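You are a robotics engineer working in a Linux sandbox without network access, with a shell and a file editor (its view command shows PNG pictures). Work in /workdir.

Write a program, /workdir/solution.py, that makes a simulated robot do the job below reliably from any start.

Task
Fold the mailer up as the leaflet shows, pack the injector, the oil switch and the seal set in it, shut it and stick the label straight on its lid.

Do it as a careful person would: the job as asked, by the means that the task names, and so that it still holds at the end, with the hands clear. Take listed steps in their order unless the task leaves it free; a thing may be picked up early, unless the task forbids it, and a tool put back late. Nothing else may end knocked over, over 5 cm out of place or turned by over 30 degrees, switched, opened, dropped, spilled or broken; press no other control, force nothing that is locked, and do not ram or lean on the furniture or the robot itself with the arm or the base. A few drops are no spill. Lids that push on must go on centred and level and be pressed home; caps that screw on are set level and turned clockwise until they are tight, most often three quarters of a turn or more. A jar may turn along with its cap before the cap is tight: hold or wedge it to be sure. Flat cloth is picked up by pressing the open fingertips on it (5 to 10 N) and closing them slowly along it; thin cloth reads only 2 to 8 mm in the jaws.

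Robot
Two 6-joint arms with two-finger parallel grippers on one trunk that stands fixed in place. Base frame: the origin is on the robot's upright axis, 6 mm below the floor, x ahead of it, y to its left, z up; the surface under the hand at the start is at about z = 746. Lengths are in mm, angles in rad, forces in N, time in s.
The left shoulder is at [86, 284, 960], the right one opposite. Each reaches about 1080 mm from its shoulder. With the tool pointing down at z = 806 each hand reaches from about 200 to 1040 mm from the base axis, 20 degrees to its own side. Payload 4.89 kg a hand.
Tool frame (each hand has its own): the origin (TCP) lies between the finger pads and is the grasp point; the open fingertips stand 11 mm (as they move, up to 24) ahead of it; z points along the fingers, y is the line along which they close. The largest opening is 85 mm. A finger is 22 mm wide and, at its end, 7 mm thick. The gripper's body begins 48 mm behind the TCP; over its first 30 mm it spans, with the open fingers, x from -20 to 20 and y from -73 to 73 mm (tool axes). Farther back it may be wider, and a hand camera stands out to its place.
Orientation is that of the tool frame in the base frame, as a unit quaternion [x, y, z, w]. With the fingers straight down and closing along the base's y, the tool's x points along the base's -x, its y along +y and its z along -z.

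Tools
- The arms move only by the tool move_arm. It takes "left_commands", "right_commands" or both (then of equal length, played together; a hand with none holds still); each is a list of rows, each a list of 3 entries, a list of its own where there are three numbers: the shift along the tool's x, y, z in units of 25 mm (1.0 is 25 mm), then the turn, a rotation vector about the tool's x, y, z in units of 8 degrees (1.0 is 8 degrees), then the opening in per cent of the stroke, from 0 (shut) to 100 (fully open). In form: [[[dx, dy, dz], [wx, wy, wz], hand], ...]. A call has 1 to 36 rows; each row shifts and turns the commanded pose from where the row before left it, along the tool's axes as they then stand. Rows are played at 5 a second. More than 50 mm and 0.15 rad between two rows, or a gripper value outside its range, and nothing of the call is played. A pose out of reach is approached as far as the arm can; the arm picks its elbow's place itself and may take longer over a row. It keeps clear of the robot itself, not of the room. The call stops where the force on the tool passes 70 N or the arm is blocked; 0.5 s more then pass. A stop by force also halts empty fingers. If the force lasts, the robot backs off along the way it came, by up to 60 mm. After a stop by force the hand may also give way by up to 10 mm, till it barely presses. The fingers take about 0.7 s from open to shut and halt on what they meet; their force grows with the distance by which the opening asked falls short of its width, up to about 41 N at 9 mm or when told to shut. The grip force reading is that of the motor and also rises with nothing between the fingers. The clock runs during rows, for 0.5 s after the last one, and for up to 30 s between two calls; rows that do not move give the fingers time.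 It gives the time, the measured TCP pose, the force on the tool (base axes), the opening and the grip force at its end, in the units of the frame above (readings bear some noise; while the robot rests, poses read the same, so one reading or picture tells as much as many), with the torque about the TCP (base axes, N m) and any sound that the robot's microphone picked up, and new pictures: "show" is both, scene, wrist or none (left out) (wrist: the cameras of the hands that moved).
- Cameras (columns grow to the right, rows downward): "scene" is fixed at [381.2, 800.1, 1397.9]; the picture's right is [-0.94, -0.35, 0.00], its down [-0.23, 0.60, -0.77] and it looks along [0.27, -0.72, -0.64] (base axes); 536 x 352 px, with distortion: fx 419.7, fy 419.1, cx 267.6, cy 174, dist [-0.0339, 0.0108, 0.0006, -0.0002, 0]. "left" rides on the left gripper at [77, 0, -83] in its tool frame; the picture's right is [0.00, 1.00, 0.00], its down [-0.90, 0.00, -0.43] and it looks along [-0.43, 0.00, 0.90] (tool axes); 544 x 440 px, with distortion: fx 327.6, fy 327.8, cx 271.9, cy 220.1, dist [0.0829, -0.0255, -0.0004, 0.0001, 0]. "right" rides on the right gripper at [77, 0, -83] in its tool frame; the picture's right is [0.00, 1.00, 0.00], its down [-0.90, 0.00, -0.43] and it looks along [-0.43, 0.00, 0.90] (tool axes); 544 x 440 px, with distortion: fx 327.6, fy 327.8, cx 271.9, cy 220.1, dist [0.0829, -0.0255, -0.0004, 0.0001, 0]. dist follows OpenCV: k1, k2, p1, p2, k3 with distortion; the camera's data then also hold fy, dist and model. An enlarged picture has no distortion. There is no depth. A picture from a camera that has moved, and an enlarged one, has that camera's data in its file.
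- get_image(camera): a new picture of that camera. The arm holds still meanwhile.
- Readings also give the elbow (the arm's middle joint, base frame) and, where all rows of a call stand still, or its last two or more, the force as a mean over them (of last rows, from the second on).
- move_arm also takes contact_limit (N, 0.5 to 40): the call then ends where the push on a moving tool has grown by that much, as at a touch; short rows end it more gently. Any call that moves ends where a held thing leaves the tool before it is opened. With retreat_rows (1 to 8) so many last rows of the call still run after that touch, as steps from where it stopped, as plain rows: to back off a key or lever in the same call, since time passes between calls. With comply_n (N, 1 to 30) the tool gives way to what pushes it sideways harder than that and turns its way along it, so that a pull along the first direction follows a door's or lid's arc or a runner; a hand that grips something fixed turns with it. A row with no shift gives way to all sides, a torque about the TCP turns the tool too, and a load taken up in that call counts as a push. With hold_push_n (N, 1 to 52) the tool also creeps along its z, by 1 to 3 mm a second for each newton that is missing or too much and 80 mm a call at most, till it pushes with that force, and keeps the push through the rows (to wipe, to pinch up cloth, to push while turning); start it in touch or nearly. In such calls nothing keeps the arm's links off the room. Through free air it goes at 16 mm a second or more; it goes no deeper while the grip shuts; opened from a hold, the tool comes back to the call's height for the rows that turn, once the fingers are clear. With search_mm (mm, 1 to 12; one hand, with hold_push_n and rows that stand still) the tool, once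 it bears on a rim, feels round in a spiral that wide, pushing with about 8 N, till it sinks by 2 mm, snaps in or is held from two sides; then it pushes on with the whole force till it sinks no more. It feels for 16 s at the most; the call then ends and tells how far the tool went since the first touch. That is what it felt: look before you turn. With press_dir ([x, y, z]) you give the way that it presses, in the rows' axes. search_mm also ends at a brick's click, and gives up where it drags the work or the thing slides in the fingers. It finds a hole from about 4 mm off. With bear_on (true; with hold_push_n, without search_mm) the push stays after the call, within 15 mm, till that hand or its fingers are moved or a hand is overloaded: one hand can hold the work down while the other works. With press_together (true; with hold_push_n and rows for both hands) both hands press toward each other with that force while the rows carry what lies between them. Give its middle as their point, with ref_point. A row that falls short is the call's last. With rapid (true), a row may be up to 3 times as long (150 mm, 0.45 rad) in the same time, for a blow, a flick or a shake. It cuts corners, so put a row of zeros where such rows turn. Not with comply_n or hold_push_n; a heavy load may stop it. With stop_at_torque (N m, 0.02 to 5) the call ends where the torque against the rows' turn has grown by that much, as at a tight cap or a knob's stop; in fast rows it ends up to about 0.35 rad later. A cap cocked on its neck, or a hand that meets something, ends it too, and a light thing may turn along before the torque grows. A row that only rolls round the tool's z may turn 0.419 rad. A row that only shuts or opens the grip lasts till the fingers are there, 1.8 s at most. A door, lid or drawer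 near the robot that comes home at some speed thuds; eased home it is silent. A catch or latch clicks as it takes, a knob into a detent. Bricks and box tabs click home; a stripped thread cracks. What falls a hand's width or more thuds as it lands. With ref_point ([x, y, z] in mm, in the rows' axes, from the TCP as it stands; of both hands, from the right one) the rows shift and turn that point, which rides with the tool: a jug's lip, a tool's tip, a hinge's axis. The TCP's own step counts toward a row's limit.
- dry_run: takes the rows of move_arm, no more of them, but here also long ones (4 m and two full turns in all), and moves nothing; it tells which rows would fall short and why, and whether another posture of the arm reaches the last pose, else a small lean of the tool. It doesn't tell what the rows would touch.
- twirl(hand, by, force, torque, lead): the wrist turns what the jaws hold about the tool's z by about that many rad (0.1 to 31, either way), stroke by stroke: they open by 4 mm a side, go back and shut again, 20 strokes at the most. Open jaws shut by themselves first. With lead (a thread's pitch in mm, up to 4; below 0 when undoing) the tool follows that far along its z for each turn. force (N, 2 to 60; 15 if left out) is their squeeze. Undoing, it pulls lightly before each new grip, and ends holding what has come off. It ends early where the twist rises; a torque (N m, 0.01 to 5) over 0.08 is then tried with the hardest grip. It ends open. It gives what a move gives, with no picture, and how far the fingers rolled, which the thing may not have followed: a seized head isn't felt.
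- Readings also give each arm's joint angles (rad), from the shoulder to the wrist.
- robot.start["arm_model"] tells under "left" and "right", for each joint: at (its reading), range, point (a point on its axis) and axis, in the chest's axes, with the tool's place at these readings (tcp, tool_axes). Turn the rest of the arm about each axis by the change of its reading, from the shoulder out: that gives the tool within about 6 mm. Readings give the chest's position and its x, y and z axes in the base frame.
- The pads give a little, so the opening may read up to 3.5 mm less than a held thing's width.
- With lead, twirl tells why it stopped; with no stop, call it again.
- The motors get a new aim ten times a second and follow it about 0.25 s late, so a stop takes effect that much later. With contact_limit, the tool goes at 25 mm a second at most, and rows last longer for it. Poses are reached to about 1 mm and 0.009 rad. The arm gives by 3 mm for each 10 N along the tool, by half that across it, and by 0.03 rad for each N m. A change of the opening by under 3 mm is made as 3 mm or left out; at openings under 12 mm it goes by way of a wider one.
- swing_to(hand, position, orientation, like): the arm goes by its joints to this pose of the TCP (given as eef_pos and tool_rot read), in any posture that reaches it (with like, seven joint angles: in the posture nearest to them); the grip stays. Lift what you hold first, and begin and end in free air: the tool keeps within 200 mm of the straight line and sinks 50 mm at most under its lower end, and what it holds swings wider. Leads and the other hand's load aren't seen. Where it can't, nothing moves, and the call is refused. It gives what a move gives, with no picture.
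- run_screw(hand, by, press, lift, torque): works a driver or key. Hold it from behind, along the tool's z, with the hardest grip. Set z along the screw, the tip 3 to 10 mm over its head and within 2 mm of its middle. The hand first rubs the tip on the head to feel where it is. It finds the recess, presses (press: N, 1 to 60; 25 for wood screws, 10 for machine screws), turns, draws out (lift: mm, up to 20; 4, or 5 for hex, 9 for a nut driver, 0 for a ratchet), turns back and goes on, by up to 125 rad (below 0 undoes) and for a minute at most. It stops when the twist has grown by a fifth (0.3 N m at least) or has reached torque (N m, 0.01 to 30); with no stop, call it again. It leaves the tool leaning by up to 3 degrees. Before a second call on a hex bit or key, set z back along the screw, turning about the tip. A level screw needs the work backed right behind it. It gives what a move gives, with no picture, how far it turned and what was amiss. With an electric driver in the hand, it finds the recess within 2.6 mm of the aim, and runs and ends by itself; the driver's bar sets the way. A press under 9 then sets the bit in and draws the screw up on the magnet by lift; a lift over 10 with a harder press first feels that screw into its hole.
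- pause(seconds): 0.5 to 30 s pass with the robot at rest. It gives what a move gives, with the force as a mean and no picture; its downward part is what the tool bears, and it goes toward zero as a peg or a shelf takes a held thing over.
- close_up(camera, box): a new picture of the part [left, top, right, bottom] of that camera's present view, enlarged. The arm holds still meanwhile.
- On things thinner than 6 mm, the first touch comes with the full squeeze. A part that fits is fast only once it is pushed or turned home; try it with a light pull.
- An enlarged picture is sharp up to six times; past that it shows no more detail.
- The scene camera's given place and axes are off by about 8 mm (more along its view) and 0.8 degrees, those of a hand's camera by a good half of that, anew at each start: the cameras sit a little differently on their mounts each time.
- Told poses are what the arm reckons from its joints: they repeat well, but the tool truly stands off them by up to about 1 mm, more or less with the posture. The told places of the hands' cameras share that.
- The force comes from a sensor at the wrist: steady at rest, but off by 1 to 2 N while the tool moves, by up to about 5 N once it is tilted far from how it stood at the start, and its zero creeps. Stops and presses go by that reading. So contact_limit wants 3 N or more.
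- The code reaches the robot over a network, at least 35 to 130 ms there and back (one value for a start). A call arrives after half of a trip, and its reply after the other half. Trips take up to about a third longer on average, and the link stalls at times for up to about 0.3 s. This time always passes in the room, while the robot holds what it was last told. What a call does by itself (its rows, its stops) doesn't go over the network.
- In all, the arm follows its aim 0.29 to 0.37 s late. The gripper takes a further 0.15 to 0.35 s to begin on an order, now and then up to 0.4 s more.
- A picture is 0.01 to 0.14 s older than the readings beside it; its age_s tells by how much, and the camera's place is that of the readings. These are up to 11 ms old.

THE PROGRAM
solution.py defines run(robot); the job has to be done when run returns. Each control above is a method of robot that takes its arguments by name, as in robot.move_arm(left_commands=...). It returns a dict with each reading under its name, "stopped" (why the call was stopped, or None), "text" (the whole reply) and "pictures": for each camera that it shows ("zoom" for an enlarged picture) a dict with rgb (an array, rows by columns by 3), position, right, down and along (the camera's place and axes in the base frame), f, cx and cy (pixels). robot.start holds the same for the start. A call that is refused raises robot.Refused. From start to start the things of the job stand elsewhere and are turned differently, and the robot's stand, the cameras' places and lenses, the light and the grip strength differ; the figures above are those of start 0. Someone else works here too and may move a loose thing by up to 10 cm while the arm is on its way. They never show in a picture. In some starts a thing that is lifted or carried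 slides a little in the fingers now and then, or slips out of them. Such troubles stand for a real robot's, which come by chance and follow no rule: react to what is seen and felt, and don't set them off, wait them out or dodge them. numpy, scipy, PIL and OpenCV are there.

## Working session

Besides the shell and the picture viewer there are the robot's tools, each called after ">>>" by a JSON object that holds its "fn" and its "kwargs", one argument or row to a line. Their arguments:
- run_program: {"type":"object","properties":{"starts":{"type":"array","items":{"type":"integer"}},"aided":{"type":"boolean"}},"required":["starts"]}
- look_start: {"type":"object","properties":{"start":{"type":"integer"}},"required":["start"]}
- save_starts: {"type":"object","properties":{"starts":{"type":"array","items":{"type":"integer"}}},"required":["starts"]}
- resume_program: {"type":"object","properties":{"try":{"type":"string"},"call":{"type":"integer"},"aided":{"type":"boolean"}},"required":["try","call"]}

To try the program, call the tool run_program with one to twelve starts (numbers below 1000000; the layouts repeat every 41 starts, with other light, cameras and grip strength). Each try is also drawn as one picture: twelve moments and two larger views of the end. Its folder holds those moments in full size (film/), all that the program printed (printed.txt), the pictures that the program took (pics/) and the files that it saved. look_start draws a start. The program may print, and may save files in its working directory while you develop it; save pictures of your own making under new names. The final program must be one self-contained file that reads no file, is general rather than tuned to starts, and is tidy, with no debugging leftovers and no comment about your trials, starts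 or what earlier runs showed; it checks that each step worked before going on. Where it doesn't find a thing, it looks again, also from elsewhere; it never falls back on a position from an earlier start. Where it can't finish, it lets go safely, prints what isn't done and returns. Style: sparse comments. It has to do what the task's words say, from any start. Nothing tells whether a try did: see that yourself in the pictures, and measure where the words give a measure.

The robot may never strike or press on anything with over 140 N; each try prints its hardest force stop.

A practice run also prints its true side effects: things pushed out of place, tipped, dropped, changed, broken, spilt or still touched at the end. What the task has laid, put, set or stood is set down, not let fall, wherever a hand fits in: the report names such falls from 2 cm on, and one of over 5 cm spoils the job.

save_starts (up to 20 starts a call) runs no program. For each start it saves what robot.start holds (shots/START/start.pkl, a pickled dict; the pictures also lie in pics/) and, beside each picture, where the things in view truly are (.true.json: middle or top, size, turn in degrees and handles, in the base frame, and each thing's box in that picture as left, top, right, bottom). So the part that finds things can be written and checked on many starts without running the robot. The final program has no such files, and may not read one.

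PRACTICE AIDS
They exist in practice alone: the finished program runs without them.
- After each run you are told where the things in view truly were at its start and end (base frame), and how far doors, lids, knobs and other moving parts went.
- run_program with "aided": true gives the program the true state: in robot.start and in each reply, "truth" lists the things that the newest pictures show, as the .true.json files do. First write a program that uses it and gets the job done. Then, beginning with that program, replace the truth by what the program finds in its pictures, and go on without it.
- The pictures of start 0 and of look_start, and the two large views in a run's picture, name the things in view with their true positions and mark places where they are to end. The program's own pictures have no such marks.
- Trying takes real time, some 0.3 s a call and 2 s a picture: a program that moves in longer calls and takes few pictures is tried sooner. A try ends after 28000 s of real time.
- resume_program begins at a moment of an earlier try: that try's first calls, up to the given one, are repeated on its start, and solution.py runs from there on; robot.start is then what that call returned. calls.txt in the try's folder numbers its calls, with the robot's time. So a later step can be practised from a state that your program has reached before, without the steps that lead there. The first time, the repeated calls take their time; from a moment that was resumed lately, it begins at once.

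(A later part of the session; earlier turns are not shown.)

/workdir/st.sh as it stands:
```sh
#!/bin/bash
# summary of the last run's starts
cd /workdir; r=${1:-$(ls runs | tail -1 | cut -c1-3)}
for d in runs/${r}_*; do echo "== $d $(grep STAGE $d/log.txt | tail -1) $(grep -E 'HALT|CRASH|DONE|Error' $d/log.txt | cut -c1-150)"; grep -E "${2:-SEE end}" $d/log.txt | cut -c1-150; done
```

>>> {"fn": "run_program", "kwargs": {
  "starts": [47,56,58,59,60,61,63,64,65,66],
  "aided": true
}}

```text
start 47: the program ran to its end; ended at 688 s after 351 calls; force stops 0; side effects: none; picture: runs/052_start47/film.png
truly, at the start (base frame, mm): mailer middle [741.0, -132.0, 737.0], turned 31.0 degrees; injector middle [992.0, 178.0, 747.0], turned -123.0 degrees; mailer inside top [739.0, -129.0, 739.0], turned 31.0 degrees; oil switch middle [597.0, 342.0, 752.0], turned -73.0 degrees; seal set middle [808.0, 332.0, 747.0], turned 127.0 degrees; label middle [916.0, -393.0, 811.0], turned -67.0 degrees; mailer left front ear middle [679.0, -276.0, 737.0], turned to -0.0 degrees (shut 90.0, open 0.0); mailer left wall top middle [597.0, -219.0, 737.0], turned to 0.0 degrees (shut 90.0, open 0.0); mailer left outer wall middle [626.0, -201.0, 737.0], turned to -0.0 degrees (shut 90.0, open 0.0); mailer left inner wall middle [569.0, -236.0, 737.0], turned to 0.0 degrees (shut 90.0, open 0.0); mailer front wall middle [788.0, -211.0, 737.0], turned to 0.0 degrees (shut 90.0, open 0.0); mailer left back ear middle [585.0, -120.0, 737.0], turned to 0.0 degrees (shut 90.0, open 0.0); mailer tuck flap middle [601.0, 98.0, 737.0], turned to -0.0 degrees (shut 90.0, open 0.0); mailer back wall middle [693.0, -53.0, 737.0], turned to -0.0 degrees (shut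 90.0, open 0.0); mailer right lid wing middle [744.0, 84.0, 737.0], turned to 0.0 degrees (shut 90.0, open 0.0); label feeder middle [950.0, -378.0, 773.0], turned -67.0 degrees
truly, at the end (base frame, mm): label middle [644.0, -45.0, 798.0], turned -85.0 degrees; mailer right wall top middle [649.0, -124.0, 799.0], turned to 86.7 degrees (shut 90.0, open 0.0); mailer left wall top middle [632.0, 75.0, 798.0], turned to 93.5 degrees (shut 90.0, open 0.0); mailer right lid wing middle [649.0, -116.0, 773.0], turned to 91.5 degrees (shut 90.0, open 0.0); mailer left lid wing middle [633.0, 66.0, 773.0], turned to 91.9 degrees (shut 90.0, open 0.0); mailer right outer wall middle [649.0, -128.0, 768.0], turned to 89.6 degrees (shut 90.0, open 0.0); mailer left outer wall middle [631.0, 79.0, 768.0], turned to 89.6 degrees (shut 90.0, open 0.0); mailer right inner wall middle [648.0, -121.0, 769.0], turned to 92.6 degrees (shut 90.0, open 0.0); mailer left inner wall middle [632.0, 71.0, 768.0], turned to 85.8 degrees (shut 90.0, open 0.0); mailer lid middle [641.0, -25.0, 796.0], turned to 91.5 degrees (shut 90.0, open 0.0); mailer front wall middle [579.0, -30.0, 768.0], turned to 89.4 degrees (shut 90.0, open 0.0); mailer tuck flap middle [582.0, -30.0, 767.0], turned to 88.0 degrees (shut 90.0, open 0.0); mailer back wall middle [701.0, -19.0, 768.0], turned to 90.7 degrees (shut 90.0, open 0.0); label feeder middle [950.0, -378.0, 773.0], turned -67.0 degrees
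truly, parts that move: mailer left front ear turns from 90 (shut) to 0 (open) degrees: -0 at the start, -20.3 to 156.1 on the way, 89.5 at the end; mailer left wall top turns from 90 (shut) to 0 (open) degrees: 0 at the start, -0.4 to 99.3 on the way, 93.5 at the end; mailer left outer wall turns from 90 (shut) to 0 (open) degrees: -0 at the start, -0 to 90.4 on the way, 89.6 at the end; mailer left inner wall turns from 90 (shut) to 0 (open) degrees: 0 at the start, 0 to 106.6 on the way, 85.8 at the end; mailer front wall turns from 90 (shut) to 0 (open) degrees: 0 at the start, -0.2 to 143.7 on the way, 89.4 at the end; mailer left back ear turns from 90 (shut) to 0 (open) degrees: 0 at the start, -26.5 to 152.9 on the way, 89.5 at the end; mailer tuck flap turns from 90 (shut) to 0 (open) degrees: -0 at the start, -0.6 to 107.7 on the way, 88 at the end; mailer back wall turns from 90 (shut) to 0 (open) degrees: -0 at the start, -0.7 to 147.2 on the way, 90.7 at the end

start 56: the program ran to its end; ended at 617 s after 323 calls; force stops 0; side effects: sk label is still touched; picture: runs/052_start56/film.png
truly, at the start (base frame, mm): mailer middle [732.0, 9.0, 750.0], turned 35.0 degrees; injector middle [774.0, 354.0, 760.0], turned 23.0 degrees; mailer inside top [730.0, 13.0, 752.0], turned 35.0 degrees; oil switch middle [831.0, 235.0, 765.0], turned 48.0 degrees; seal set middle [677.0, 441.0, 760.0], turned 53.0 degrees; label middle [692.0, -314.0, 824.0], turned -115.0 degrees; mailer tuck flap middle [579.0, 231.0, 750.0], turned to -0.0 degrees (shut 90.0, open 0.0); mailer left wall top middle [594.0, -86.0, 750.0], turned to 0.0 degrees (shut 90.0, open 0.0); mailer left front ear middle [679.0, -138.0, 750.0], turned to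 -0.0 degrees (shut 90.0, open 0.0); mailer left outer wall middle [622.0, -67.0, 750.0], turned to 0.0 degrees (shut 90.0, open 0.0); mailer left inner wall middle [566.0, -105.0, 750.0], turned to 0.0 degrees (shut 90.0, open 0.0); mailer left back ear middle [575.0, 11.0, 750.0], turned to 0.0 degrees (shut 90.0, open 0.0); mailer lid middle [628.0, 159.0, 750.0], turned to -0.0 degrees (shut 90.0, open 0.0); mailer front wall middle [784.0, -66.0, 750.0], turned to 0.0 degrees (shut 90.0, open 0.0); label feeder middle [725.0, -329.0, 786.0], turned -115.0 degrees; mailer left lid wing middle [533.0, 95.0, 750.0], turned to 0.0 degrees (shut 90.0, open 0.0)
truly, at the end (base frame, mm): mailer middle [660.0, -2.0, 750.0], turned -84.0 degrees; injector middle [682.0, 26.0, 763.0], turned -84.0 degrees; oil switch middle [651.0, -57.0, 768.0], turned 5.0 degrees; seal set middle [635.0, 17.0, 763.0], turned 96.0 degrees; label middle [657.0, -125.0, 894.0], turned -75.0 degrees; mailer right lid wing middle [667.0, -93.0, 830.0], turned to 92.3 degrees (shut 90.0, open 0.0); mailer right wall top middle [670.0, -101.0, 811.0], turned to 88.2 degrees (shut 90.0, open 0.0); mailer tuck flap middle [601.0, -8.0, 873.0], turned to 61.2 degrees (shut 90.0, open 0.0); mailer right outer wall middle [670.0, -105.0, 781.0], turned to 89.6 degrees (shut 90.0, open 0.0); mailer lid middle [672.0, 0.0, 848.0], turned to 51.4 degrees (shut 90.0, open 0.0); mailer left lid wing middle [649.0, 89.0, 830.0], turned to 92.6 degrees (shut 90.0, open 0.0); mailer front wall middle [599.0, -8.0, 780.0], turned to 90.9 degrees (shut 90.0, open 0.0); mailer left wall top middle [650.0, 98.0, 811.0], turned to 93.5 degrees (shut 90.0, open 0.0); label feeder middle [725.0, -329.0, 786.0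], turned -115.0 degrees; mailer back wall middle [721.0, 4.0, 781.0], turned to 91.2 degrees (shut 90.0, open 0.0); mailer left outer wall middle [650.0, 101.0, 781.0], turned to 89.6 degrees (shut 90.0, open 0.0)
truly, parts that move: mailer tuck flap turns from 90 (shut) to 0 (open) degrees: -0 at the start, -0 to 103.4 on the way, 61.2 at the end; mailer left wall top turns from 90 (shut) to 0 (open) degrees: 0 at the start, -0.3 to 98.3 on the way, 93.5 at the end; mailer left front ear turns from 90 (shut) to 0 (open) degrees: -0 at the start, -24.6 to 154.2 on the way, 89.5 at the end; mailer left outer wall turns from 90 (shut) to 0 (open) degrees: 0 at the start, 0 to 90.4 on the way, 89.6 at the end; mailer left inner wall turns from 90 (shut) to 0 (open) degrees: 0 at the start, 0 to 109.8 on the way, 85.8 at the end; mailer left back ear turns from 90 (shut) to 0 (open) degrees: 0 at the start, -21.3 to 154.2 on the way, 89.5 at the end; mailer lid turns from 90 (shut) to 0 (open) degrees: -0 at the start, -2.6 to 85 on the way, 51.4 at the end; mailer front wall turns from 90 (shut) to 0 (open) degrees: 0 at the start, -0.3 to 145.2 on the way, 90.9 at the end

start 58: the program ran to its end; ended at 639 s after 336 calls; force stops 0; side effects: none; picture: runs/052_start58/film.png
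truly, at the start (base frame, mm): mailer middle [645.0, 2.0, 741.0], turned -73.0 degrees; injector middle [823.0, 264.0, 751.0], turned -26.0 degrees; mailer inside top [649.0, 3.0, 743.0], turned -73.0 degrees; oil switch middle [715.0, 462.0, 756.0], turned 126.0 degrees; seal set middle [946.0, 211.0, 751.0], turned -170.0 degrees; label middle [701.0, -345.0, 815.0], turned -72.0 degrees; mailer right front ear middle [597.0, -147.0, 741.0], turned to -0.0 degrees (shut 90.0, open 0.0); mailer right outer wall middle [685.0, -126.0, 741.0], turned to 0.0 degrees (shut 90.0, open 0.0); mailer right wall top middle [695.0, -158.0, 741.0], turned to 0.0 degrees (shut 90.0, open 0.0); mailer right inner wall middle [705.0, -190.0, 741.0], turned to 0.0 degrees (shut 90.0, open 0.0); mailer front wall middle [558.0, -26.0, 741.0], turned to 0.0 degrees (shut 90.0, open 0.0); mailer right back ear middle [770.0, -93.0, 741.0], turned to 0.0 degrees (shut 90.0, open 0.0); mailer back wall middle [733.0, 29.0, 741.0], turned to -0.0 degrees (shut 90.0, open 0.0); label feeder middle [736.0, -333.0, 777.0], turned -72.0 degrees; mailer left inner wall middle [585.0, 194.0, 741.0], turned to 0.0 degrees (shut 90.0, open 0.0); mailer right lid wing middle [855.0, -53.0, 741.0], turned to 0.0 degrees (shut 90.0, open 0.0)
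truly, at the end (base frame, mm): label middle [624.0, -28.0, 802.0], turned -94.0 degrees; mailer right wall top middle [614.0, -106.0, 803.0], turned to 86.6 degrees (shut 90.0, open 0.0); mailer left wall top middle [628.0, 94.0, 802.0], turned to 92.9 degrees (shut 90.0, open 0.0); mailer right lid wing middle [616.0, -97.0, 778.0], turned to 92.7 degrees (shut 90.0, open 0.0); mailer left lid wing middle [628.0, 85.0, 778.0], turned to 92.6 degrees (shut 90.0, open 0.0); mailer right outer wall middle [614.0, -109.0, 772.0], turned to 89.6 degrees (shut 90.0, open 0.0); mailer left outer wall middle [629.0, 97.0, 772.0], turned to 89.6 degrees (shut 90.0, open 0.0); mailer right inner wall middle [615.0, -102.0, 773.0], turned to 92.7 degrees (shut 90.0, open 0.0); mailer left inner wall middle [628.0, 90.0, 772.0], turned to 86.4 degrees (shut 90.0, open 0.0); mailer lid middle [622.0, -6.0, 800.0], turned to 91.5 degrees (shut 90.0, open 0.0); mailer front wall middle [560.0, -2.0, 772.0], turned to 89.5 degrees (shut 90.0, open 0.0); mailer tuck flap middle [563.0, -2.0, 771.0], turned to 88.0 degrees (shut 90.0, open 0.0); mailer back wall middle [682.0, -10.0, 772.0], turned to 90.7 degrees (shut 90.0, open 0.0); label feeder middle [736.0, -333.0, 777.0], turned -72.0 degrees
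truly, parts that move: mailer right front ear turns from 90 (shut) to 0 (open) degrees: -0 at the start, -26 to 152.6 on the way, 89.5 at the end; mailer right outer wall turns from 90 (shut) to 0 (open) degrees: 0 at the start, 0 to 90.7 on the way, 89.6 at the end; mailer right wall top turns from 90 (shut) to 0 (open) degrees: 0 at the start, 0 to 92.2 on the way, 86.6 at the end; mailer right inner wall turns from 90 (shut) to 0 (open) degrees: 0 at the start, 0 to 119.1 on the way, 92.7 at the end; mailer front wall turns from 90 (shut) to 0 (open) degrees: 0 at the start, -0.2 to 145.7 on the way, 89.5 at the end; mailer right back ear turns from 90 (shut) to 0 (open) degrees: 0 at the start, -22.4 to 153.7 on the way, 89.5 at the end; mailer back wall turns from 90 (shut) to 0 (open) degrees: -0 at the start, -0.6 to 145.8 on the way, 90.7 at the end; mailer left inner wall turns from 90 (shut) to 0 (open) degrees: 0 at the start, 0 to 109.8 on the way, 86.4 at the end

start 59: the program ran to its end; ended at 705 s after 356 calls; force stops 0; side effects: none; picture: runs/052_start59/film.png
truly, at the start (base frame, mm): mailer middle [848.0, -88.0, 737.0], turned 93.0 degrees; injector middle [763.0, 232.0, 746.0], turned -153.0 degrees; mailer inside top [844.0, -88.0, 738.0], turned 93.0 degrees; oil switch middle [640.0, 178.0, 751.0], turned -64.0 degrees; seal set middle [710.0, 345.0, 746.0], turned 47.0 degrees; label middle [932.0, -394.0, 810.0], turned -81.0 degrees; mailer left lid wing middle [671.0, -213.0, 737.0], turned to 0.0 degrees (shut 90.0, open 0.0); mailer tuck flap middle [579.0, -104.0, 737.0], turned to -0.0 degrees (shut 90.0, open 0.0); mailer left back ear middle [765.0, -220.0, 737.0], turned to 0.0 degrees (shut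 90.0, open 0.0); mailer lid middle [666.0, -99.0, 737.0], turned to -0.0 degrees (shut 90.0, open 0.0); mailer right lid wing middle [658.0, 16.0, 737.0], turned to 0.0 degrees (shut 90.0, open 0.0); mailer back wall middle [756.0, -93.0, 737.0], turned to -0.0 degrees (shut 90.0, open 0.0); mailer right back ear middle [750.0, 34.0, 737.0], turned to 0.0 degrees (shut 90.0, open 0.0); mailer left inner wall middle [860.0, -289.0, 737.0], turned to 0.0 degrees (shut 90.0, open 0.0); mailer left wall top middle [858.0, -255.0, 737.0], turned to 0.0 degrees (shut 90.0, open 0.0); mailer left outer wall middle [856.0, -222.0, 737.0], turned to 0.0 degrees (shut 90.0, open 0.0)
truly, at the end (base frame, mm): label middle [663.0, -53.0, 797.0], turned -90.0 degrees; mailer right wall top middle [662.0, -132.0, 798.0], turned to 86.6 degrees (shut 90.0, open 0.0); mailer left wall top middle [663.0, 68.0, 797.0], turned to 92.7 degrees (shut 90.0, open 0.0); mailer right lid wing middle [663.0, -123.0, 773.0], turned to 92.1 degrees (shut 90.0, open 0.0); mailer right outer wall middle [662.0, -135.0, 767.0], turned to 89.6 degrees (shut 90.0, open 0.0); mailer left lid wing middle [663.0, 59.0, 773.0], turned to 93.7 degrees (shut 90.0, open 0.0); mailer left outer wall middle [663.0, 72.0, 767.0], turned to 89.6 degrees (shut 90.0, open 0.0); mailer right inner wall middle [662.0, -128.0, 768.0], turned to 92.8 degrees (shut 90.0, open 0.0); mailer left inner wall middle [663.0, 64.0, 767.0], turned to 86.6 degrees (shut 90.0, open 0.0); mailer lid middle [663.0, -32.0, 795.0], turned to 91.5 degrees (shut 90.0, open 0.0); mailer front wall middle [601.0, -32.0, 767.0], turned to 89.5 degrees (shut 90.0, open 0.0); mailer tuck flap middle [604.0, -32.0, 766.0], turned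 to 88.1 degrees (shut 90.0, open 0.0); mailer back wall middle [724.0, -32.0, 767.0], turned to 90.7 degrees (shut 90.0, open 0.0); label feeder middle [969.0, -389.0, 773.0], turned -81.0 degrees
truly, parts that move: mailer left lid wing turns from 90 (shut) to 0 (open) degrees: 0 at the start, -0.4 to 158.8 on the way, 93.7 at the end; mailer tuck flap turns from 90 (shut) to 0 (open) degrees: -0 at the start, -0 to 107.1 on the way, 88.1 at the end; mailer left back ear turns from 90 (shut) to 0 (open) degrees: 0 at the start, -25.2 to 154.6 on the way, 89.5 at the end; mailer lid turns from 90 (shut) to 0 (open) degrees: -0 at the start, -3.6 to 91.5 on the way, 91.5 at the end; mailer right lid wing turns from 90 (shut) to 0 (open) degrees: 0 at the start, 0 to 156.2 on the way, 92.1 at the end; mailer back wall turns from 90 (shut) to 0 (open) degrees: -0 at the start, -0.6 to 146.8 on the way, 90.7 at the end; mailer right back ear turns from 90 (shut) to 0 (open) degrees: 0 at the start, -25.2 to 151.4 on the way, 89.5 at the end; mailer left inner wall turns from 90 (shut) to 0 (open) degrees: 0 at the start, 0 to 109.9 on the way, 86.6 at the end

start 60: the program ran to its end; ended at 658 s after 345 calls; force stops 0; side effects: none; picture: runs/052_start60/film.png
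truly, at the start (base frame, mm): mailer middle [588.0, 9.0, 746.0], turned -98.0 degrees; injector middle [722.0, 317.0, 756.0], turned -158.0 degrees; mailer inside top [592.0, 8.0, 748.0], turned -98.0 degrees; oil switch middle [717.0, 448.0, 761.0], turned -137.0 degrees; seal set middle [603.0, 366.0, 756.0], turned -3.0 degrees; label middle [644.0, -370.0, 820.0], turned -100.0 degrees; mailer right back ear middle [660.0, -130.0, 746.0], turned to 0.0 degrees (shut 90.0, open 0.0); mailer right outer wall middle [570.0, -124.0, 746.0], turned to 0.0 degrees (shut 90.0, open 0.0); mailer right wall top middle [565.0, -157.0, 746.0], turned to 0.0 degrees (shut 90.0, open 0.0); mailer right inner wall middle [560.0, -190.0, 746.0], turned to 0.0 degrees (shut 90.0, open 0.0); mailer right lid wing middle [754.0, -130.0, 746.0], turned to 0.0 degrees (shut 90.0, open 0.0); mailer right front ear middle [481.0, -104.0, 746.0], turned to -0.0 degrees (shut 90.0, open 0.0); mailer back wall middle [680.0, -4.0, 746.0], turned to -0.0 degrees (shut 90.0, open 0.0); mailer lid middle [769.0, -17.0, 746.0], turned to -0.0 degrees (shut 90.0, open 0.0); label feeder middle [681.0, -376.0, 782.0], turned -100.0 degrees; mailer front wall middle [498.0, 22.0, 746.0], turned to 0.0 degrees (shut 90.0, open 0.0)
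truly, at the end (base frame, mm): label middle [632.0, -50.0, 807.0], turned -89.0 degrees; mailer right wall top middle [630.0, -129.0, 808.0], turned to 85.4 degrees (shut 90.0, open 0.0); mailer left wall top middle [627.0, 71.0, 807.0], turned to 92.8 degrees (shut 90.0, open 0.0); mailer left lid wing middle [627.0, 62.0, 782.0], turned to 92.8 degrees (shut 90.0, open 0.0); mailer right lid wing middle [630.0, -120.0, 782.0], turned to 92.0 degrees (shut 90.0, open 0.0); mailer left outer wall middle [627.0, 74.0, 777.0], turned to 89.6 degrees (shut 90.0, open 0.0); mailer right outer wall middle [630.0, -133.0, 777.0], turned to 89.6 degrees (shut 90.0, open 0.0); mailer right inner wall middle [629.0, -126.0, 778.0], turned to 93.9 degrees (shut 90.0, open 0.0); mailer left inner wall middle [627.0, 67.0, 777.0], turned to 86.5 degrees (shut 90.0, open 0.0); mailer lid middle [629.0, -29.0, 805.0], turned to 91.5 degrees (shut 90.0, open 0.0); label feeder middle [681.0, -376.0, 782.0], turned -100.0 degrees; mailer front wall middle [566.0, -30.0, 777.0], turned to 89.5 degrees (shut 90.0, open 0.0); mailer tuck flap middle [569.0, -30.0, 776.0], turned to 88.0 degrees (shut 90.0, open 0.0); mailer back wall middle [689.0, -28.0, 777.0], turned to 90.7 degrees (shut 90.0, open 0.0)
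truly, parts that move: mailer right back ear turns from 90 (shut) to 0 (open) degrees: 0 at the start, -16.5 to 154.6 on the way, 89.5 at the end; mailer right outer wall turns from 90 (shut) to 0 (open) degrees: 0 at the start, 0 to 90.7 on the way, 89.6 at the end; mailer right wall top turns from 90 (shut) to 0 (open) degrees: 0 at the start, 0 to 92.4 on the way, 85.4 at the end; mailer right inner wall turns from 90 (shut) to 0 (open) degrees: 0 at the start, -0.1 to 121.5 on the way, 93.9 at the end; mailer right lid wing turns from 90 (shut) to 0 (open) degrees: 0 at the start, 0 to 156.1 on the way, 92 at the end; mailer right front ear turns from 90 (shut) to 0 (open) degrees: -0 at the start, -27.9 to 152.3 on the way, 89.5 at the end; mailer back wall turns from 90 (shut) to 0 (open) degrees: -0 at the start, -0.7 to 143.5 on the way, 90.7 at the end; mailer lid turns from 90 (shut) to 0 (open) degrees: -0 at the start, -3 to 91.5 on the way, 91.5 at the end

start 61: the program ran to its end; ended at 727 s after 375 calls; force stops 0; side effects: none; picture: runs/052_start61/film.png
truly, at the start (base frame, mm): mailer middle [735.0, -208.0, 741.0], turned 24.0 degrees; injector middle [807.0, 240.0, 751.0], turned -31.0 degrees; mailer inside top [734.0, -204.0, 743.0], turned 24.0 degrees; oil switch middle [857.0, 139.0, 756.0], turned -10.0 degrees; seal set middle [666.0, 182.0, 751.0], turned 68.0 degrees; label middle [827.0, -462.0, 815.0], turned -87.0 degrees; mailer left front ear middle [656.0, -342.0, 741.0], turned to -0.0 degrees (shut 90.0, open 0.0); mailer left outer wall middle [613.0, -262.0, 741.0], turned to 0.0 degrees (shut 90.0, open 0.0); mailer left wall top middle [582.0, -276.0, 741.0], turned to 0.0 degrees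 (shut 90.0, open 0.0); mailer left inner wall middle [552.0, -290.0, 741.0], turned to 0.0 degrees (shut 90.0, open 0.0); mailer front wall middle [773.0, -291.0, 741.0], turned to 0.0 degrees (shut 90.0, open 0.0); label feeder middle [864.0, -460.0, 777.0], turned -87.0 degrees; mailer left back ear middle [582.0, -177.0, 741.0], turned to 0.0 degrees (shut 90.0, open 0.0); mailer tuck flap middle [625.0, 38.0, 741.0], turned to -0.0 degrees (shut 90.0, open 0.0); mailer back wall middle [698.0, -123.0, 741.0], turned to -0.0 degrees (shut 90.0, open 0.0); mailer right front ear middle [889.0, -238.0, 741.0], turned to -0.0 degrees (shut 90.0, open 0.0)
truly, at the end (base frame, mm): mailer middle [627.0, -40.0, 741.0], turned -96.0 degrees; label middle [630.0, -60.0, 802.0], turned -96.0 degrees; mailer right wall top middle [617.0, -139.0, 802.0], turned to 87.1 degrees (shut 90.0, open 0.0); mailer left wall top middle [637.0, 60.0, 802.0], turned to 93.0 degrees (shut 90.0, open 0.0); mailer right lid wing middle [618.0, -130.0, 777.0], turned to 92.0 degrees (shut 90.0, open 0.0); mailer left lid wing middle [637.0, 50.0, 777.0], turned to 93.7 degrees (shut 90.0, open 0.0); mailer right outer wall middle [617.0, -143.0, 772.0], turned to 89.6 degrees (shut 90.0, open 0.0); mailer left outer wall middle [638.0, 63.0, 772.0], turned to 89.6 degrees (shut 90.0, open 0.0); mailer right inner wall middle [617.0, -136.0, 773.0], turned to 92.2 degrees (shut 90.0, open 0.0); mailer left inner wall middle [637.0, 56.0, 772.0], turned to 86.3 degrees (shut 90.0, open 0.0); mailer lid middle [628.0, -40.0, 800.0], turned to 91.5 degrees (shut 90.0, open 0.0); mailer front wall middle [566.0, -33.0, 771.0], turned to 89.4 degrees (shut 90.0, open 0.0); mailer tuck flap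 middle [569.0, -34.0, 770.0], turned to 88.0 degrees (shut 90.0, open 0.0); mailer back wall middle [688.0, -46.0, 772.0], turned to 90.7 degrees (shut 90.0, open 0.0); label feeder middle [864.0, -460.0, 777.0], turned -87.0 degrees
truly, parts that move: mailer left front ear turns from 90 (shut) to 0 (open) degrees: -0 at the start, -28.4 to 155.3 on the way, 89.5 at the end; mailer left outer wall turns from 90 (shut) to 0 (open) degrees: 0 at the start, -0.1 to 90.4 on the way, 89.6 at the end; mailer left wall top turns from 90 (shut) to 0 (open) degrees: 0 at the start, -0.4 to 98.5 on the way, 93 at the end; mailer left inner wall turns from 90 (shut) to 0 (open) degrees: 0 at the start, 0 to 110.6 on the way, 86.3 at the end; mailer front wall turns from 90 (shut) to 0 (open) degrees: 0 at the start, -0.2 to 147.1 on the way, 89.4 at the end; mailer left back ear turns from 90 (shut) to 0 (open) degrees: 0 at the start, -19.6 to 154 on the way, 89.5 at the end; mailer tuck flap turns from 90 (shut) to 0 (open) degrees: -0 at the start, -0.1 to 107.7 on the way, 88 at the end; mailer back wall turns from 90 (shut) to 0 (open) degrees: -0 at the start, -0.6 to 144.8 on the way, 90.7 at the end

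start 63: the program ran to its end; ended at 634 s after 328 calls; force stops 0; side effects: none; picture: runs/052_start63/film.png
truly, at the start (base frame, mm): mailer middle [738.0, 9.0, 742.0], turned -105.0 degrees; injector middle [868.0, 443.0, 752.0], turned 168.0 degrees; mailer inside top [742.0, 8.0, 744.0], turned -105.0 degrees; oil switch middle [875.0, 300.0, 757.0], turned -112.0 degrees; seal set middle [625.0, 423.0, 752.0], turned 42.0 degrees; label middle [852.0, -276.0, 816.0], turned -121.0 degrees; mailer right front ear middle [618.0, -92.0, 742.0], turned to -0.0 degrees (shut 90.0, open 0.0); mailer right wall top middle [696.0, -154.0, 742.0], turned to 0.0 degrees (shut 90.0, open 0.0); mailer right inner wall middle [688.0, -186.0, 742.0], turned to 0.0 degrees (shut 90.0, open 0.0); mailer right outer wall middle [705.0, -121.0, 742.0], turned to 0.0 degrees (shut 90.0, open 0.0); mailer front wall middle [649.0, 32.0, 742.0], turned to 0.0 degrees (shut 90.0, open 0.0); mailer right back ear middle [794.0, -137.0, 742.0], turned to 0.0 degrees (shut 90.0, open 0.0); mailer left inner wall middle [789.0, 204.0, 742.0], turned to 0.0 degrees (shut 90.0, open 0.0); mailer left front ear middle [683.0, 155.0, 742.0], turned to -0.0 degrees (shut 90.0, open 0.0); mailer back wall middle [827.0, -14.0, 742.0], turned to -0.0 degrees (shut 90.0, open 0.0); mailer left wall top middle [781.0, 171.0, 742.0], turned to 0.0 degrees (shut 90.0, open 0.0)
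truly, at the end (base frame, mm): label middle [652.0, -5.0, 803.0], turned -84.0 degrees; mailer right wall top middle [657.0, -85.0, 804.0], turned to 86.6 degrees (shut 90.0, open 0.0); mailer left wall top middle [638.0, 115.0, 803.0], turned to 93.0 degrees (shut 90.0, open 0.0); mailer right lid wing middle [657.0, -76.0, 779.0], turned to 91.0 degrees (shut 90.0, open 0.0); mailer left lid wing middle [639.0, 105.0, 779.0], turned to 93.7 degrees (shut 90.0, open 0.0); mailer right outer wall middle [657.0, -88.0, 773.0], turned to 89.6 degrees (shut 90.0, open 0.0); mailer left outer wall middle [638.0, 118.0, 773.0], turned to 89.6 degrees (shut 90.0, open 0.0); mailer right inner wall middle [657.0, -81.0, 774.0], turned to 92.7 degrees (shut 90.0, open 0.0); mailer left inner wall middle [638.0, 111.0, 773.0], turned to 86.3 degrees (shut 90.0, open 0.0); mailer lid middle [648.0, 15.0, 801.0], turned to 91.5 degrees (shut 90.0, open 0.0); mailer front wall middle [586.0, 9.0, 773.0], turned to 89.4 degrees (shut 90.0, open 0.0); mailer tuck flap middle [589.0, 10.0, 772.0], turned to 88.0 degrees (shut 90.0, open 0.0); mailer back wall middle [708.0, 21.0, 773.0], turned to 90.7 degrees (shut 90.0, open 0.0); label feeder middle [883.0, -295.0, 778.0], turned -121.0 degrees
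truly, parts that move: mailer right front ear turns from 90 (shut) to 0 (open) degrees: -0 at the start, -25.9 to 152.3 on the way, 89.5 at the end; mailer right wall top turns from 90 (shut) to 0 (open) degrees: 0 at the start, 0 to 92.5 on the way, 86.6 at the end; mailer right inner wall turns from 90 (shut) to 0 (open) degrees: 0 at the start, 0 to 121 on the way, 92.7 at the end; mailer right outer wall turns from 90 (shut) to 0 (open) degrees: 0 at the start, 0 to 90.4 on the way, 89.6 at the end; mailer front wall turns from 90 (shut) to 0 (open) degrees: 0 at the start, -0.2 to 145.6 on the way, 89.4 at the end; mailer right back ear turns from 90 (shut) to 0 (open) degrees: 0 at the start, -20.8 to 152.3 on the way, 89.5 at the end; mailer left inner wall turns from 90 (shut) to 0 (open) degrees: 0 at the start, 0 to 110 on the way, 86.3 at the end; mailer left front ear turns from 90 (shut) to 0 (open) degrees: -0 at the start, -25.9 to 154.5 on the way, 89.5 at the end

start 64: the program ran to its end; ended at 688 s after 348 calls; force stops 0; side effects: none; picture: runs/052_start64/film.png
truly, at the start (base frame, mm): mailer middle [700.0, -165.0, 750.0], turned -77.0 degrees; injector middle [893.0, 315.0, 759.0], turned -51.0 degrees; mailer inside top [704.0, -164.0, 751.0], turned -77.0 degrees; oil switch middle [945.0, 70.0, 764.0], turned -107.0 degrees; seal set middle [679.0, 297.0, 759.0], turned 21.0 degrees; label middle [862.0, -501.0, 823.0], turned -65.0 degrees; mailer right inner wall middle [746.0, -361.0, 750.0], turned to 0.0 degrees (shut 90.0, open 0.0); mailer right wall top middle [738.0, -329.0, 750.0], turned to 0.0 degrees (shut 90.0, open 0.0); mailer right outer wall middle [730.0, -296.0, 750.0], turned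 to 0.0 degrees (shut 90.0, open 0.0); mailer right front ear middle [641.0, -310.0, 750.0], turned to -0.0 degrees (shut 90.0, open 0.0); mailer right back ear middle [817.0, -268.0, 750.0], turned to 0.0 degrees (shut 90.0, open 0.0); label feeder middle [896.0, -485.0, 786.0], turned -65.0 degrees; mailer left inner wall middle [654.0, 31.0, 750.0], turned to 0.0 degrees (shut 90.0, open 0.0); mailer front wall middle [611.0, -186.0, 750.0], turned to 0.0 degrees (shut 90.0, open 0.0); mailer left wall top middle [662.0, -2.0, 750.0], turned to 0.0 degrees (shut 90.0, open 0.0); mailer right lid wing middle [905.0, -235.0, 750.0], turned to 0.0 degrees (shut 90.0, open 0.0)
truly, at the end (base frame, mm): label middle [659.0, -58.0, 810.0], turned -92.0 degrees; mailer right wall top middle [652.0, -136.0, 811.0], turned to 86.3 degrees (shut 90.0, open 0.0); mailer left wall top middle [664.0, 64.0, 811.0], turned to 93.8 degrees (shut 90.0, open 0.0); mailer right lid wing middle [653.0, -126.0, 786.0], turned to 92.8 degrees (shut 90.0, open 0.0); mailer left lid wing middle [664.0, 55.0, 786.0], turned to 92.7 degrees (shut 90.0, open 0.0); mailer right outer wall middle [652.0, -139.0, 781.0], turned to 89.6 degrees (shut 90.0, open 0.0); mailer left outer wall middle [665.0, 68.0, 781.0], turned to 89.6 degrees (shut 90.0, open 0.0); mailer right inner wall middle [652.0, -132.0, 781.0], turned to 93.1 degrees (shut 90.0, open 0.0); mailer left inner wall middle [664.0, 61.0, 780.0], turned to 85.5 degrees (shut 90.0, open 0.0); mailer lid middle [659.0, -36.0, 808.0], turned to 91.5 degrees (shut 90.0, open 0.0); mailer front wall middle [596.0, -32.0, 780.0], turned to 89.5 degrees (shut 90.0, open 0.0); mailer tuck flap middle [600.0, -32.0, 779.0], turned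 to 88.0 degrees (shut 90.0, open 0.0); mailer back wall middle [719.0, -39.0, 780.0], turned to 90.7 degrees (shut 90.0, open 0.0)
truly, parts that move: mailer right inner wall turns from 90 (shut) to 0 (open) degrees: 0 at the start, 0 to 121 on the way, 93.1 at the end; mailer right wall top turns from 90 (shut) to 0 (open) degrees: 0 at the start, 0 to 92 on the way, 86.3 at the end; mailer right outer wall turns from 90 (shut) to 0 (open) degrees: 0 at the start, 0 to 90.4 on the way, 89.6 at the end; mailer right front ear turns from 90 (shut) to 0 (open) degrees: -0 at the start, -27.9 to 151.8 on the way, 89.5 at the end; mailer right back ear turns from 90 (shut) to 0 (open) degrees: 0 at the start, -17.5 to 152.9 on the way, 89.5 at the end; mailer left inner wall turns from 90 (shut) to 0 (open) degrees: 0 at the start, 0 to 107.8 on the way, 85.5 at the end; mailer front wall turns from 90 (shut) to 0 (open) degrees: 0 at the start, -0.6 to 146.6 on the way, 89.5 at the end; mailer left wall top turns from 90 (shut) to 0 (open) degrees: 0 at the start, -0.3 to 99.3 on the way, 93.8 at the end

start 65: the program ran to its end; ended at 658 s after 348 calls; force stops 0; side effects: none; picture: runs/052_start65/film.png
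truly, at the start (base frame, mm): mailer middle [664.0, -14.0, 732.0], turned -66.0 degrees; injector middle [672.0, 353.0, 742.0], turned 44.0 degrees; mailer inside top [668.0, -12.0, 734.0], turned -66.0 degrees; oil switch middle [690.0, 227.0, 747.0], turned 58.0 degrees; seal set middle [790.0, 353.0, 742.0], turned -109.0 degrees; label middle [692.0, -409.0, 806.0], turned -74.0 degrees; mailer right inner wall middle [745.0, -198.0, 732.0], turned to 0.0 degrees (shut 90.0, open 0.0); mailer right wall top middle [732.0, -167.0, 732.0], turned to 0.0 degrees (shut 90.0, open 0.0); mailer right front ear middle [632.0, -167.0, 732.0], turned to -0.0 degrees (shut 90.0, open 0.0); mailer right outer wall middle [718.0, -136.0, 732.0], turned to 0.0 degrees (shut 90.0, open 0.0); label feeder middle [727.0, -398.0, 768.0], turned -74.0 degrees; mailer right back ear middle [798.0, -94.0, 732.0], turned to 0.0 degrees (shut 90.0, open 0.0); mailer front wall middle [580.0, -51.0, 732.0], turned to 0.0 degrees (shut 90.0, open 0.0); mailer back wall middle [748.0, 23.0, 732.0], turned to -0.0 degrees (shut 90.0, open 0.0); mailer left inner wall middle [583.0, 170.0, 732.0], turned to 0.0 degrees (shut 90.0, open 0.0); mailer right lid wing middle [878.0, -45.0, 732.0], turned to 0.0 degrees (shut 90.0, open 0.0)
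truly, at the end (base frame, mm): label middle [622.0, -62.0, 793.0], turned -95.0 degrees; mailer right wall top middle [614.0, -142.0, 793.0], turned to 87.1 degrees (shut 90.0, open 0.0); mailer left wall top middle [630.0, 58.0, 793.0], turned to 94.1 degrees (shut 90.0, open 0.0); mailer left lid wing middle [630.0, 48.0, 768.0], turned to 92.8 degrees (shut 90.0, open 0.0); mailer right lid wing middle [615.0, -133.0, 768.0], turned to 91.9 degrees (shut 90.0, open 0.0); mailer left outer wall middle [631.0, 61.0, 763.0], turned to 89.6 degrees (shut 90.0, open 0.0); mailer right outer wall middle [613.0, -145.0, 763.0], turned to 89.6 degrees (shut 90.0, open 0.0); mailer right inner wall middle [614.0, -138.0, 764.0], turned to 92.2 degrees (shut 90.0, open 0.0); mailer left inner wall middle [630.0, 54.0, 763.0], turned to 85.3 degrees (shut 90.0, open 0.0); mailer lid middle [623.0, -42.0, 791.0], turned to 91.5 degrees (shut 90.0, open 0.0); mailer front wall middle [560.0, -37.0, 762.0], turned to 89.5 degrees (shut 90.0, open 0.0); mailer tuck flap middle [564.0, -37.0, 761.0], turned to 88.1 degrees (shut 90.0, open 0.0); mailer back wall middle [683.0, -47.0, 763.0], turned to 90.7 degrees (shut 90.0, open 0.0); label feeder middle [727.0, -398.0, 768.0], turned -74.0 degrees
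truly, parts that move: mailer right inner wall turns from 90 (shut) to 0 (open) degrees: 0 at the start, -0.1 to 120.6 on the way, 92.2 at the end; mailer right wall top turns from 90 (shut) to 0 (open) degrees: 0 at the start, -0.1 to 92.6 on the way, 87.1 at the end; mailer right front ear turns from 90 (shut) to 0 (open) degrees: -0 at the start, -28.4 to 152.5 on the way, 89.5 at the end; mailer right outer wall turns from 90 (shut) to 0 (open) degrees: 0 at the start, 0 to 90.9 on the way, 89.6 at the end; mailer right back ear turns from 90 (shut) to 0 (open) degrees: 0 at the start, -18.2 to 153.5 on the way, 89.5 at the end; mailer front wall turns from 90 (shut) to 0 (open) degrees: 0 at the start, -0.2 to 147.1 on the way, 89.5 at the end; mailer back wall turns from 90 (shut) to 0 (open) degrees: -0 at the start, -0.7 to 144.2 on the way, 90.7 at the end; mailer left inner wall turns from 90 (shut) to 0 (open) degrees: 0 at the start, 0 to 107 on the way, 85.3 at the end

start 66: the program ran to its end; ended at 696 s after 342 calls; force stops 0; side effects: none; picture: runs/052_start66/film.png
truly, at the start (base frame, mm): mailer middle [721.0, -147.0, 741.0], turned 106.0 degrees; injector middle [697.0, 264.0, 750.0], turned -167.0 degrees; mailer inside top [717.0, -148.0, 742.0], turned 106.0 degrees; oil switch middle [740.0, 386.0, 755.0], turned -171.0 degrees; seal set middle [834.0, 282.0, 750.0], turned -133.0 degrees; label middle [907.0, -316.0, 814.0], turned -126.0 degrees; mailer left back ear middle [669.0, -294.0, 741.0], turned to 0.0 degrees (shut 90.0, open 0.0); mailer left lid wing middle [577.0, -308.0, 741.0], turned to 0.0 degrees (shut 90.0, open 0.0); mailer left outer wall middle [758.0, -275.0, 741.0], turned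 to 0.0 degrees (shut 90.0, open 0.0); mailer left wall top middle [768.0, -308.0, 741.0], turned to 0.0 degrees (shut 90.0, open 0.0); mailer left inner wall middle [777.0, -340.0, 741.0], turned to 0.0 degrees (shut 90.0, open 0.0); mailer back wall middle [632.0, -172.0, 741.0], turned to -0.0 degrees (shut 90.0, open 0.0); mailer lid middle [546.0, -198.0, 741.0], turned to -0.0 degrees (shut 90.0, open 0.0); mailer left front ear middle [844.0, -244.0, 741.0], turned to -0.0 degrees (shut 90.0, open 0.0); mailer tuck flap middle [462.0, -222.0, 741.0], turned to -0.0 degrees (shut 90.0, open 0.0); label feeder middle [937.0, -338.0, 777.0], turned -126.0 degrees
truly, at the end (base frame, mm): label middle [627.0, -25.0, 801.0], turned -90.0 degrees; mailer left wall top middle [623.0, 95.0, 802.0], turned to 93.9 degrees (shut 90.0, open 0.0); mailer right wall top middle [624.0, -105.0, 802.0], turned to 86.3 degrees (shut 90.0, open 0.0); mailer left lid wing middle [624.0, 86.0, 777.0], turned to 91.8 degrees (shut 90.0, open 0.0); mailer left outer wall middle [623.0, 98.0, 772.0], turned to 89.6 degrees (shut 90.0, open 0.0); mailer right lid wing middle [624.0, -96.0, 777.0], turned to 92.3 degrees (shut 90.0, open 0.0); mailer right outer wall middle [624.0, -109.0, 772.0], turned to 89.6 degrees (shut 90.0, open 0.0); mailer left inner wall middle [623.0, 91.0, 771.0], turned to 85.5 degrees (shut 90.0, open 0.0); mailer right inner wall middle [624.0, -102.0, 772.0], turned to 93.0 degrees (shut 90.0, open 0.0); mailer lid middle [624.0, -5.0, 800.0], turned to 91.5 degrees (shut 90.0, open 0.0); mailer front wall middle [562.0, -5.0, 771.0], turned to 89.5 degrees (shut 90.0, open 0.0); mailer tuck flap middle [565.0, -5.0, 770.0], turned to 88.1 degrees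 (shut 90.0, open 0.0); mailer back wall middle [685.0, -5.0, 772.0], turned to 90.7 degrees (shut 90.0, open 0.0); label feeder middle [937.0, -338.0, 777.0], turned -126.0 degrees
truly, parts that move: mailer left back ear turns from 90 (shut) to 0 (open) degrees: 0 at the start, -16.3 to 150.4 on the way, 89.5 at the end; mailer left lid wing turns from 90 (shut) to 0 (open) degrees: 0 at the start, 0 to 155.5 on the way, 91.8 at the end; mailer left outer wall turns from 90 (shut) to 0 (open) degrees: 0 at the start, -0.1 to 90.4 on the way, 89.6 at the end; mailer left wall top turns from 90 (shut) to 0 (open) degrees: 0 at the start, -0.4 to 98.8 on the way, 93.9 at the end; mailer left inner wall turns from 90 (shut) to 0 (open) degrees: 0 at the start, -0.1 to 109.6 on the way, 85.5 at the end; mailer back wall turns from 90 (shut) to 0 (open) degrees: -0 at the start, -0.6 to 143.4 on the way, 90.7 at the end; mailer lid turns from 90 (shut) to 0 (open) degrees: -0 at the start, -2.5 to 91.5 on the way, 91.5 at the end; mailer left front ear turns from 90 (shut) to 0 (open) degrees: -0 at the start, -27.9 to 157.2 on the way, 89.5 at the end
```

```bash
cd /workdir && ./st.sh "" NOTHING
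```

```text
== runs/052_start47 STAGE stick_label 307 t=602 DONE 348 t=687
== runs/052_start56 STAGE stick_label 302 t=591 HALT the mailer is not as expected
== runs/052_start58 STAGE stick_label 292 t=556 DONE 333 t=638
== runs/052_start59 STAGE stick_label 312 t=619 DONE 353 t=704
== runs/052_start60 STAGE stick_label 301 t=574 DONE 342 t=657
== runs/052_start61 STAGE stick_label 331 t=641 DONE 372 t=726
== runs/052_start63 STAGE stick_label 284 t=549 DONE 325 t=633
== runs/052_start64 STAGE stick_label 299 t=589 DONE 345 t=686
== runs/052_start65 STAGE stick_label 304 t=574 DONE 345 t=657
== runs/052_start66 STAGE stick_label 298 t=608 DONE 339 t=694
```

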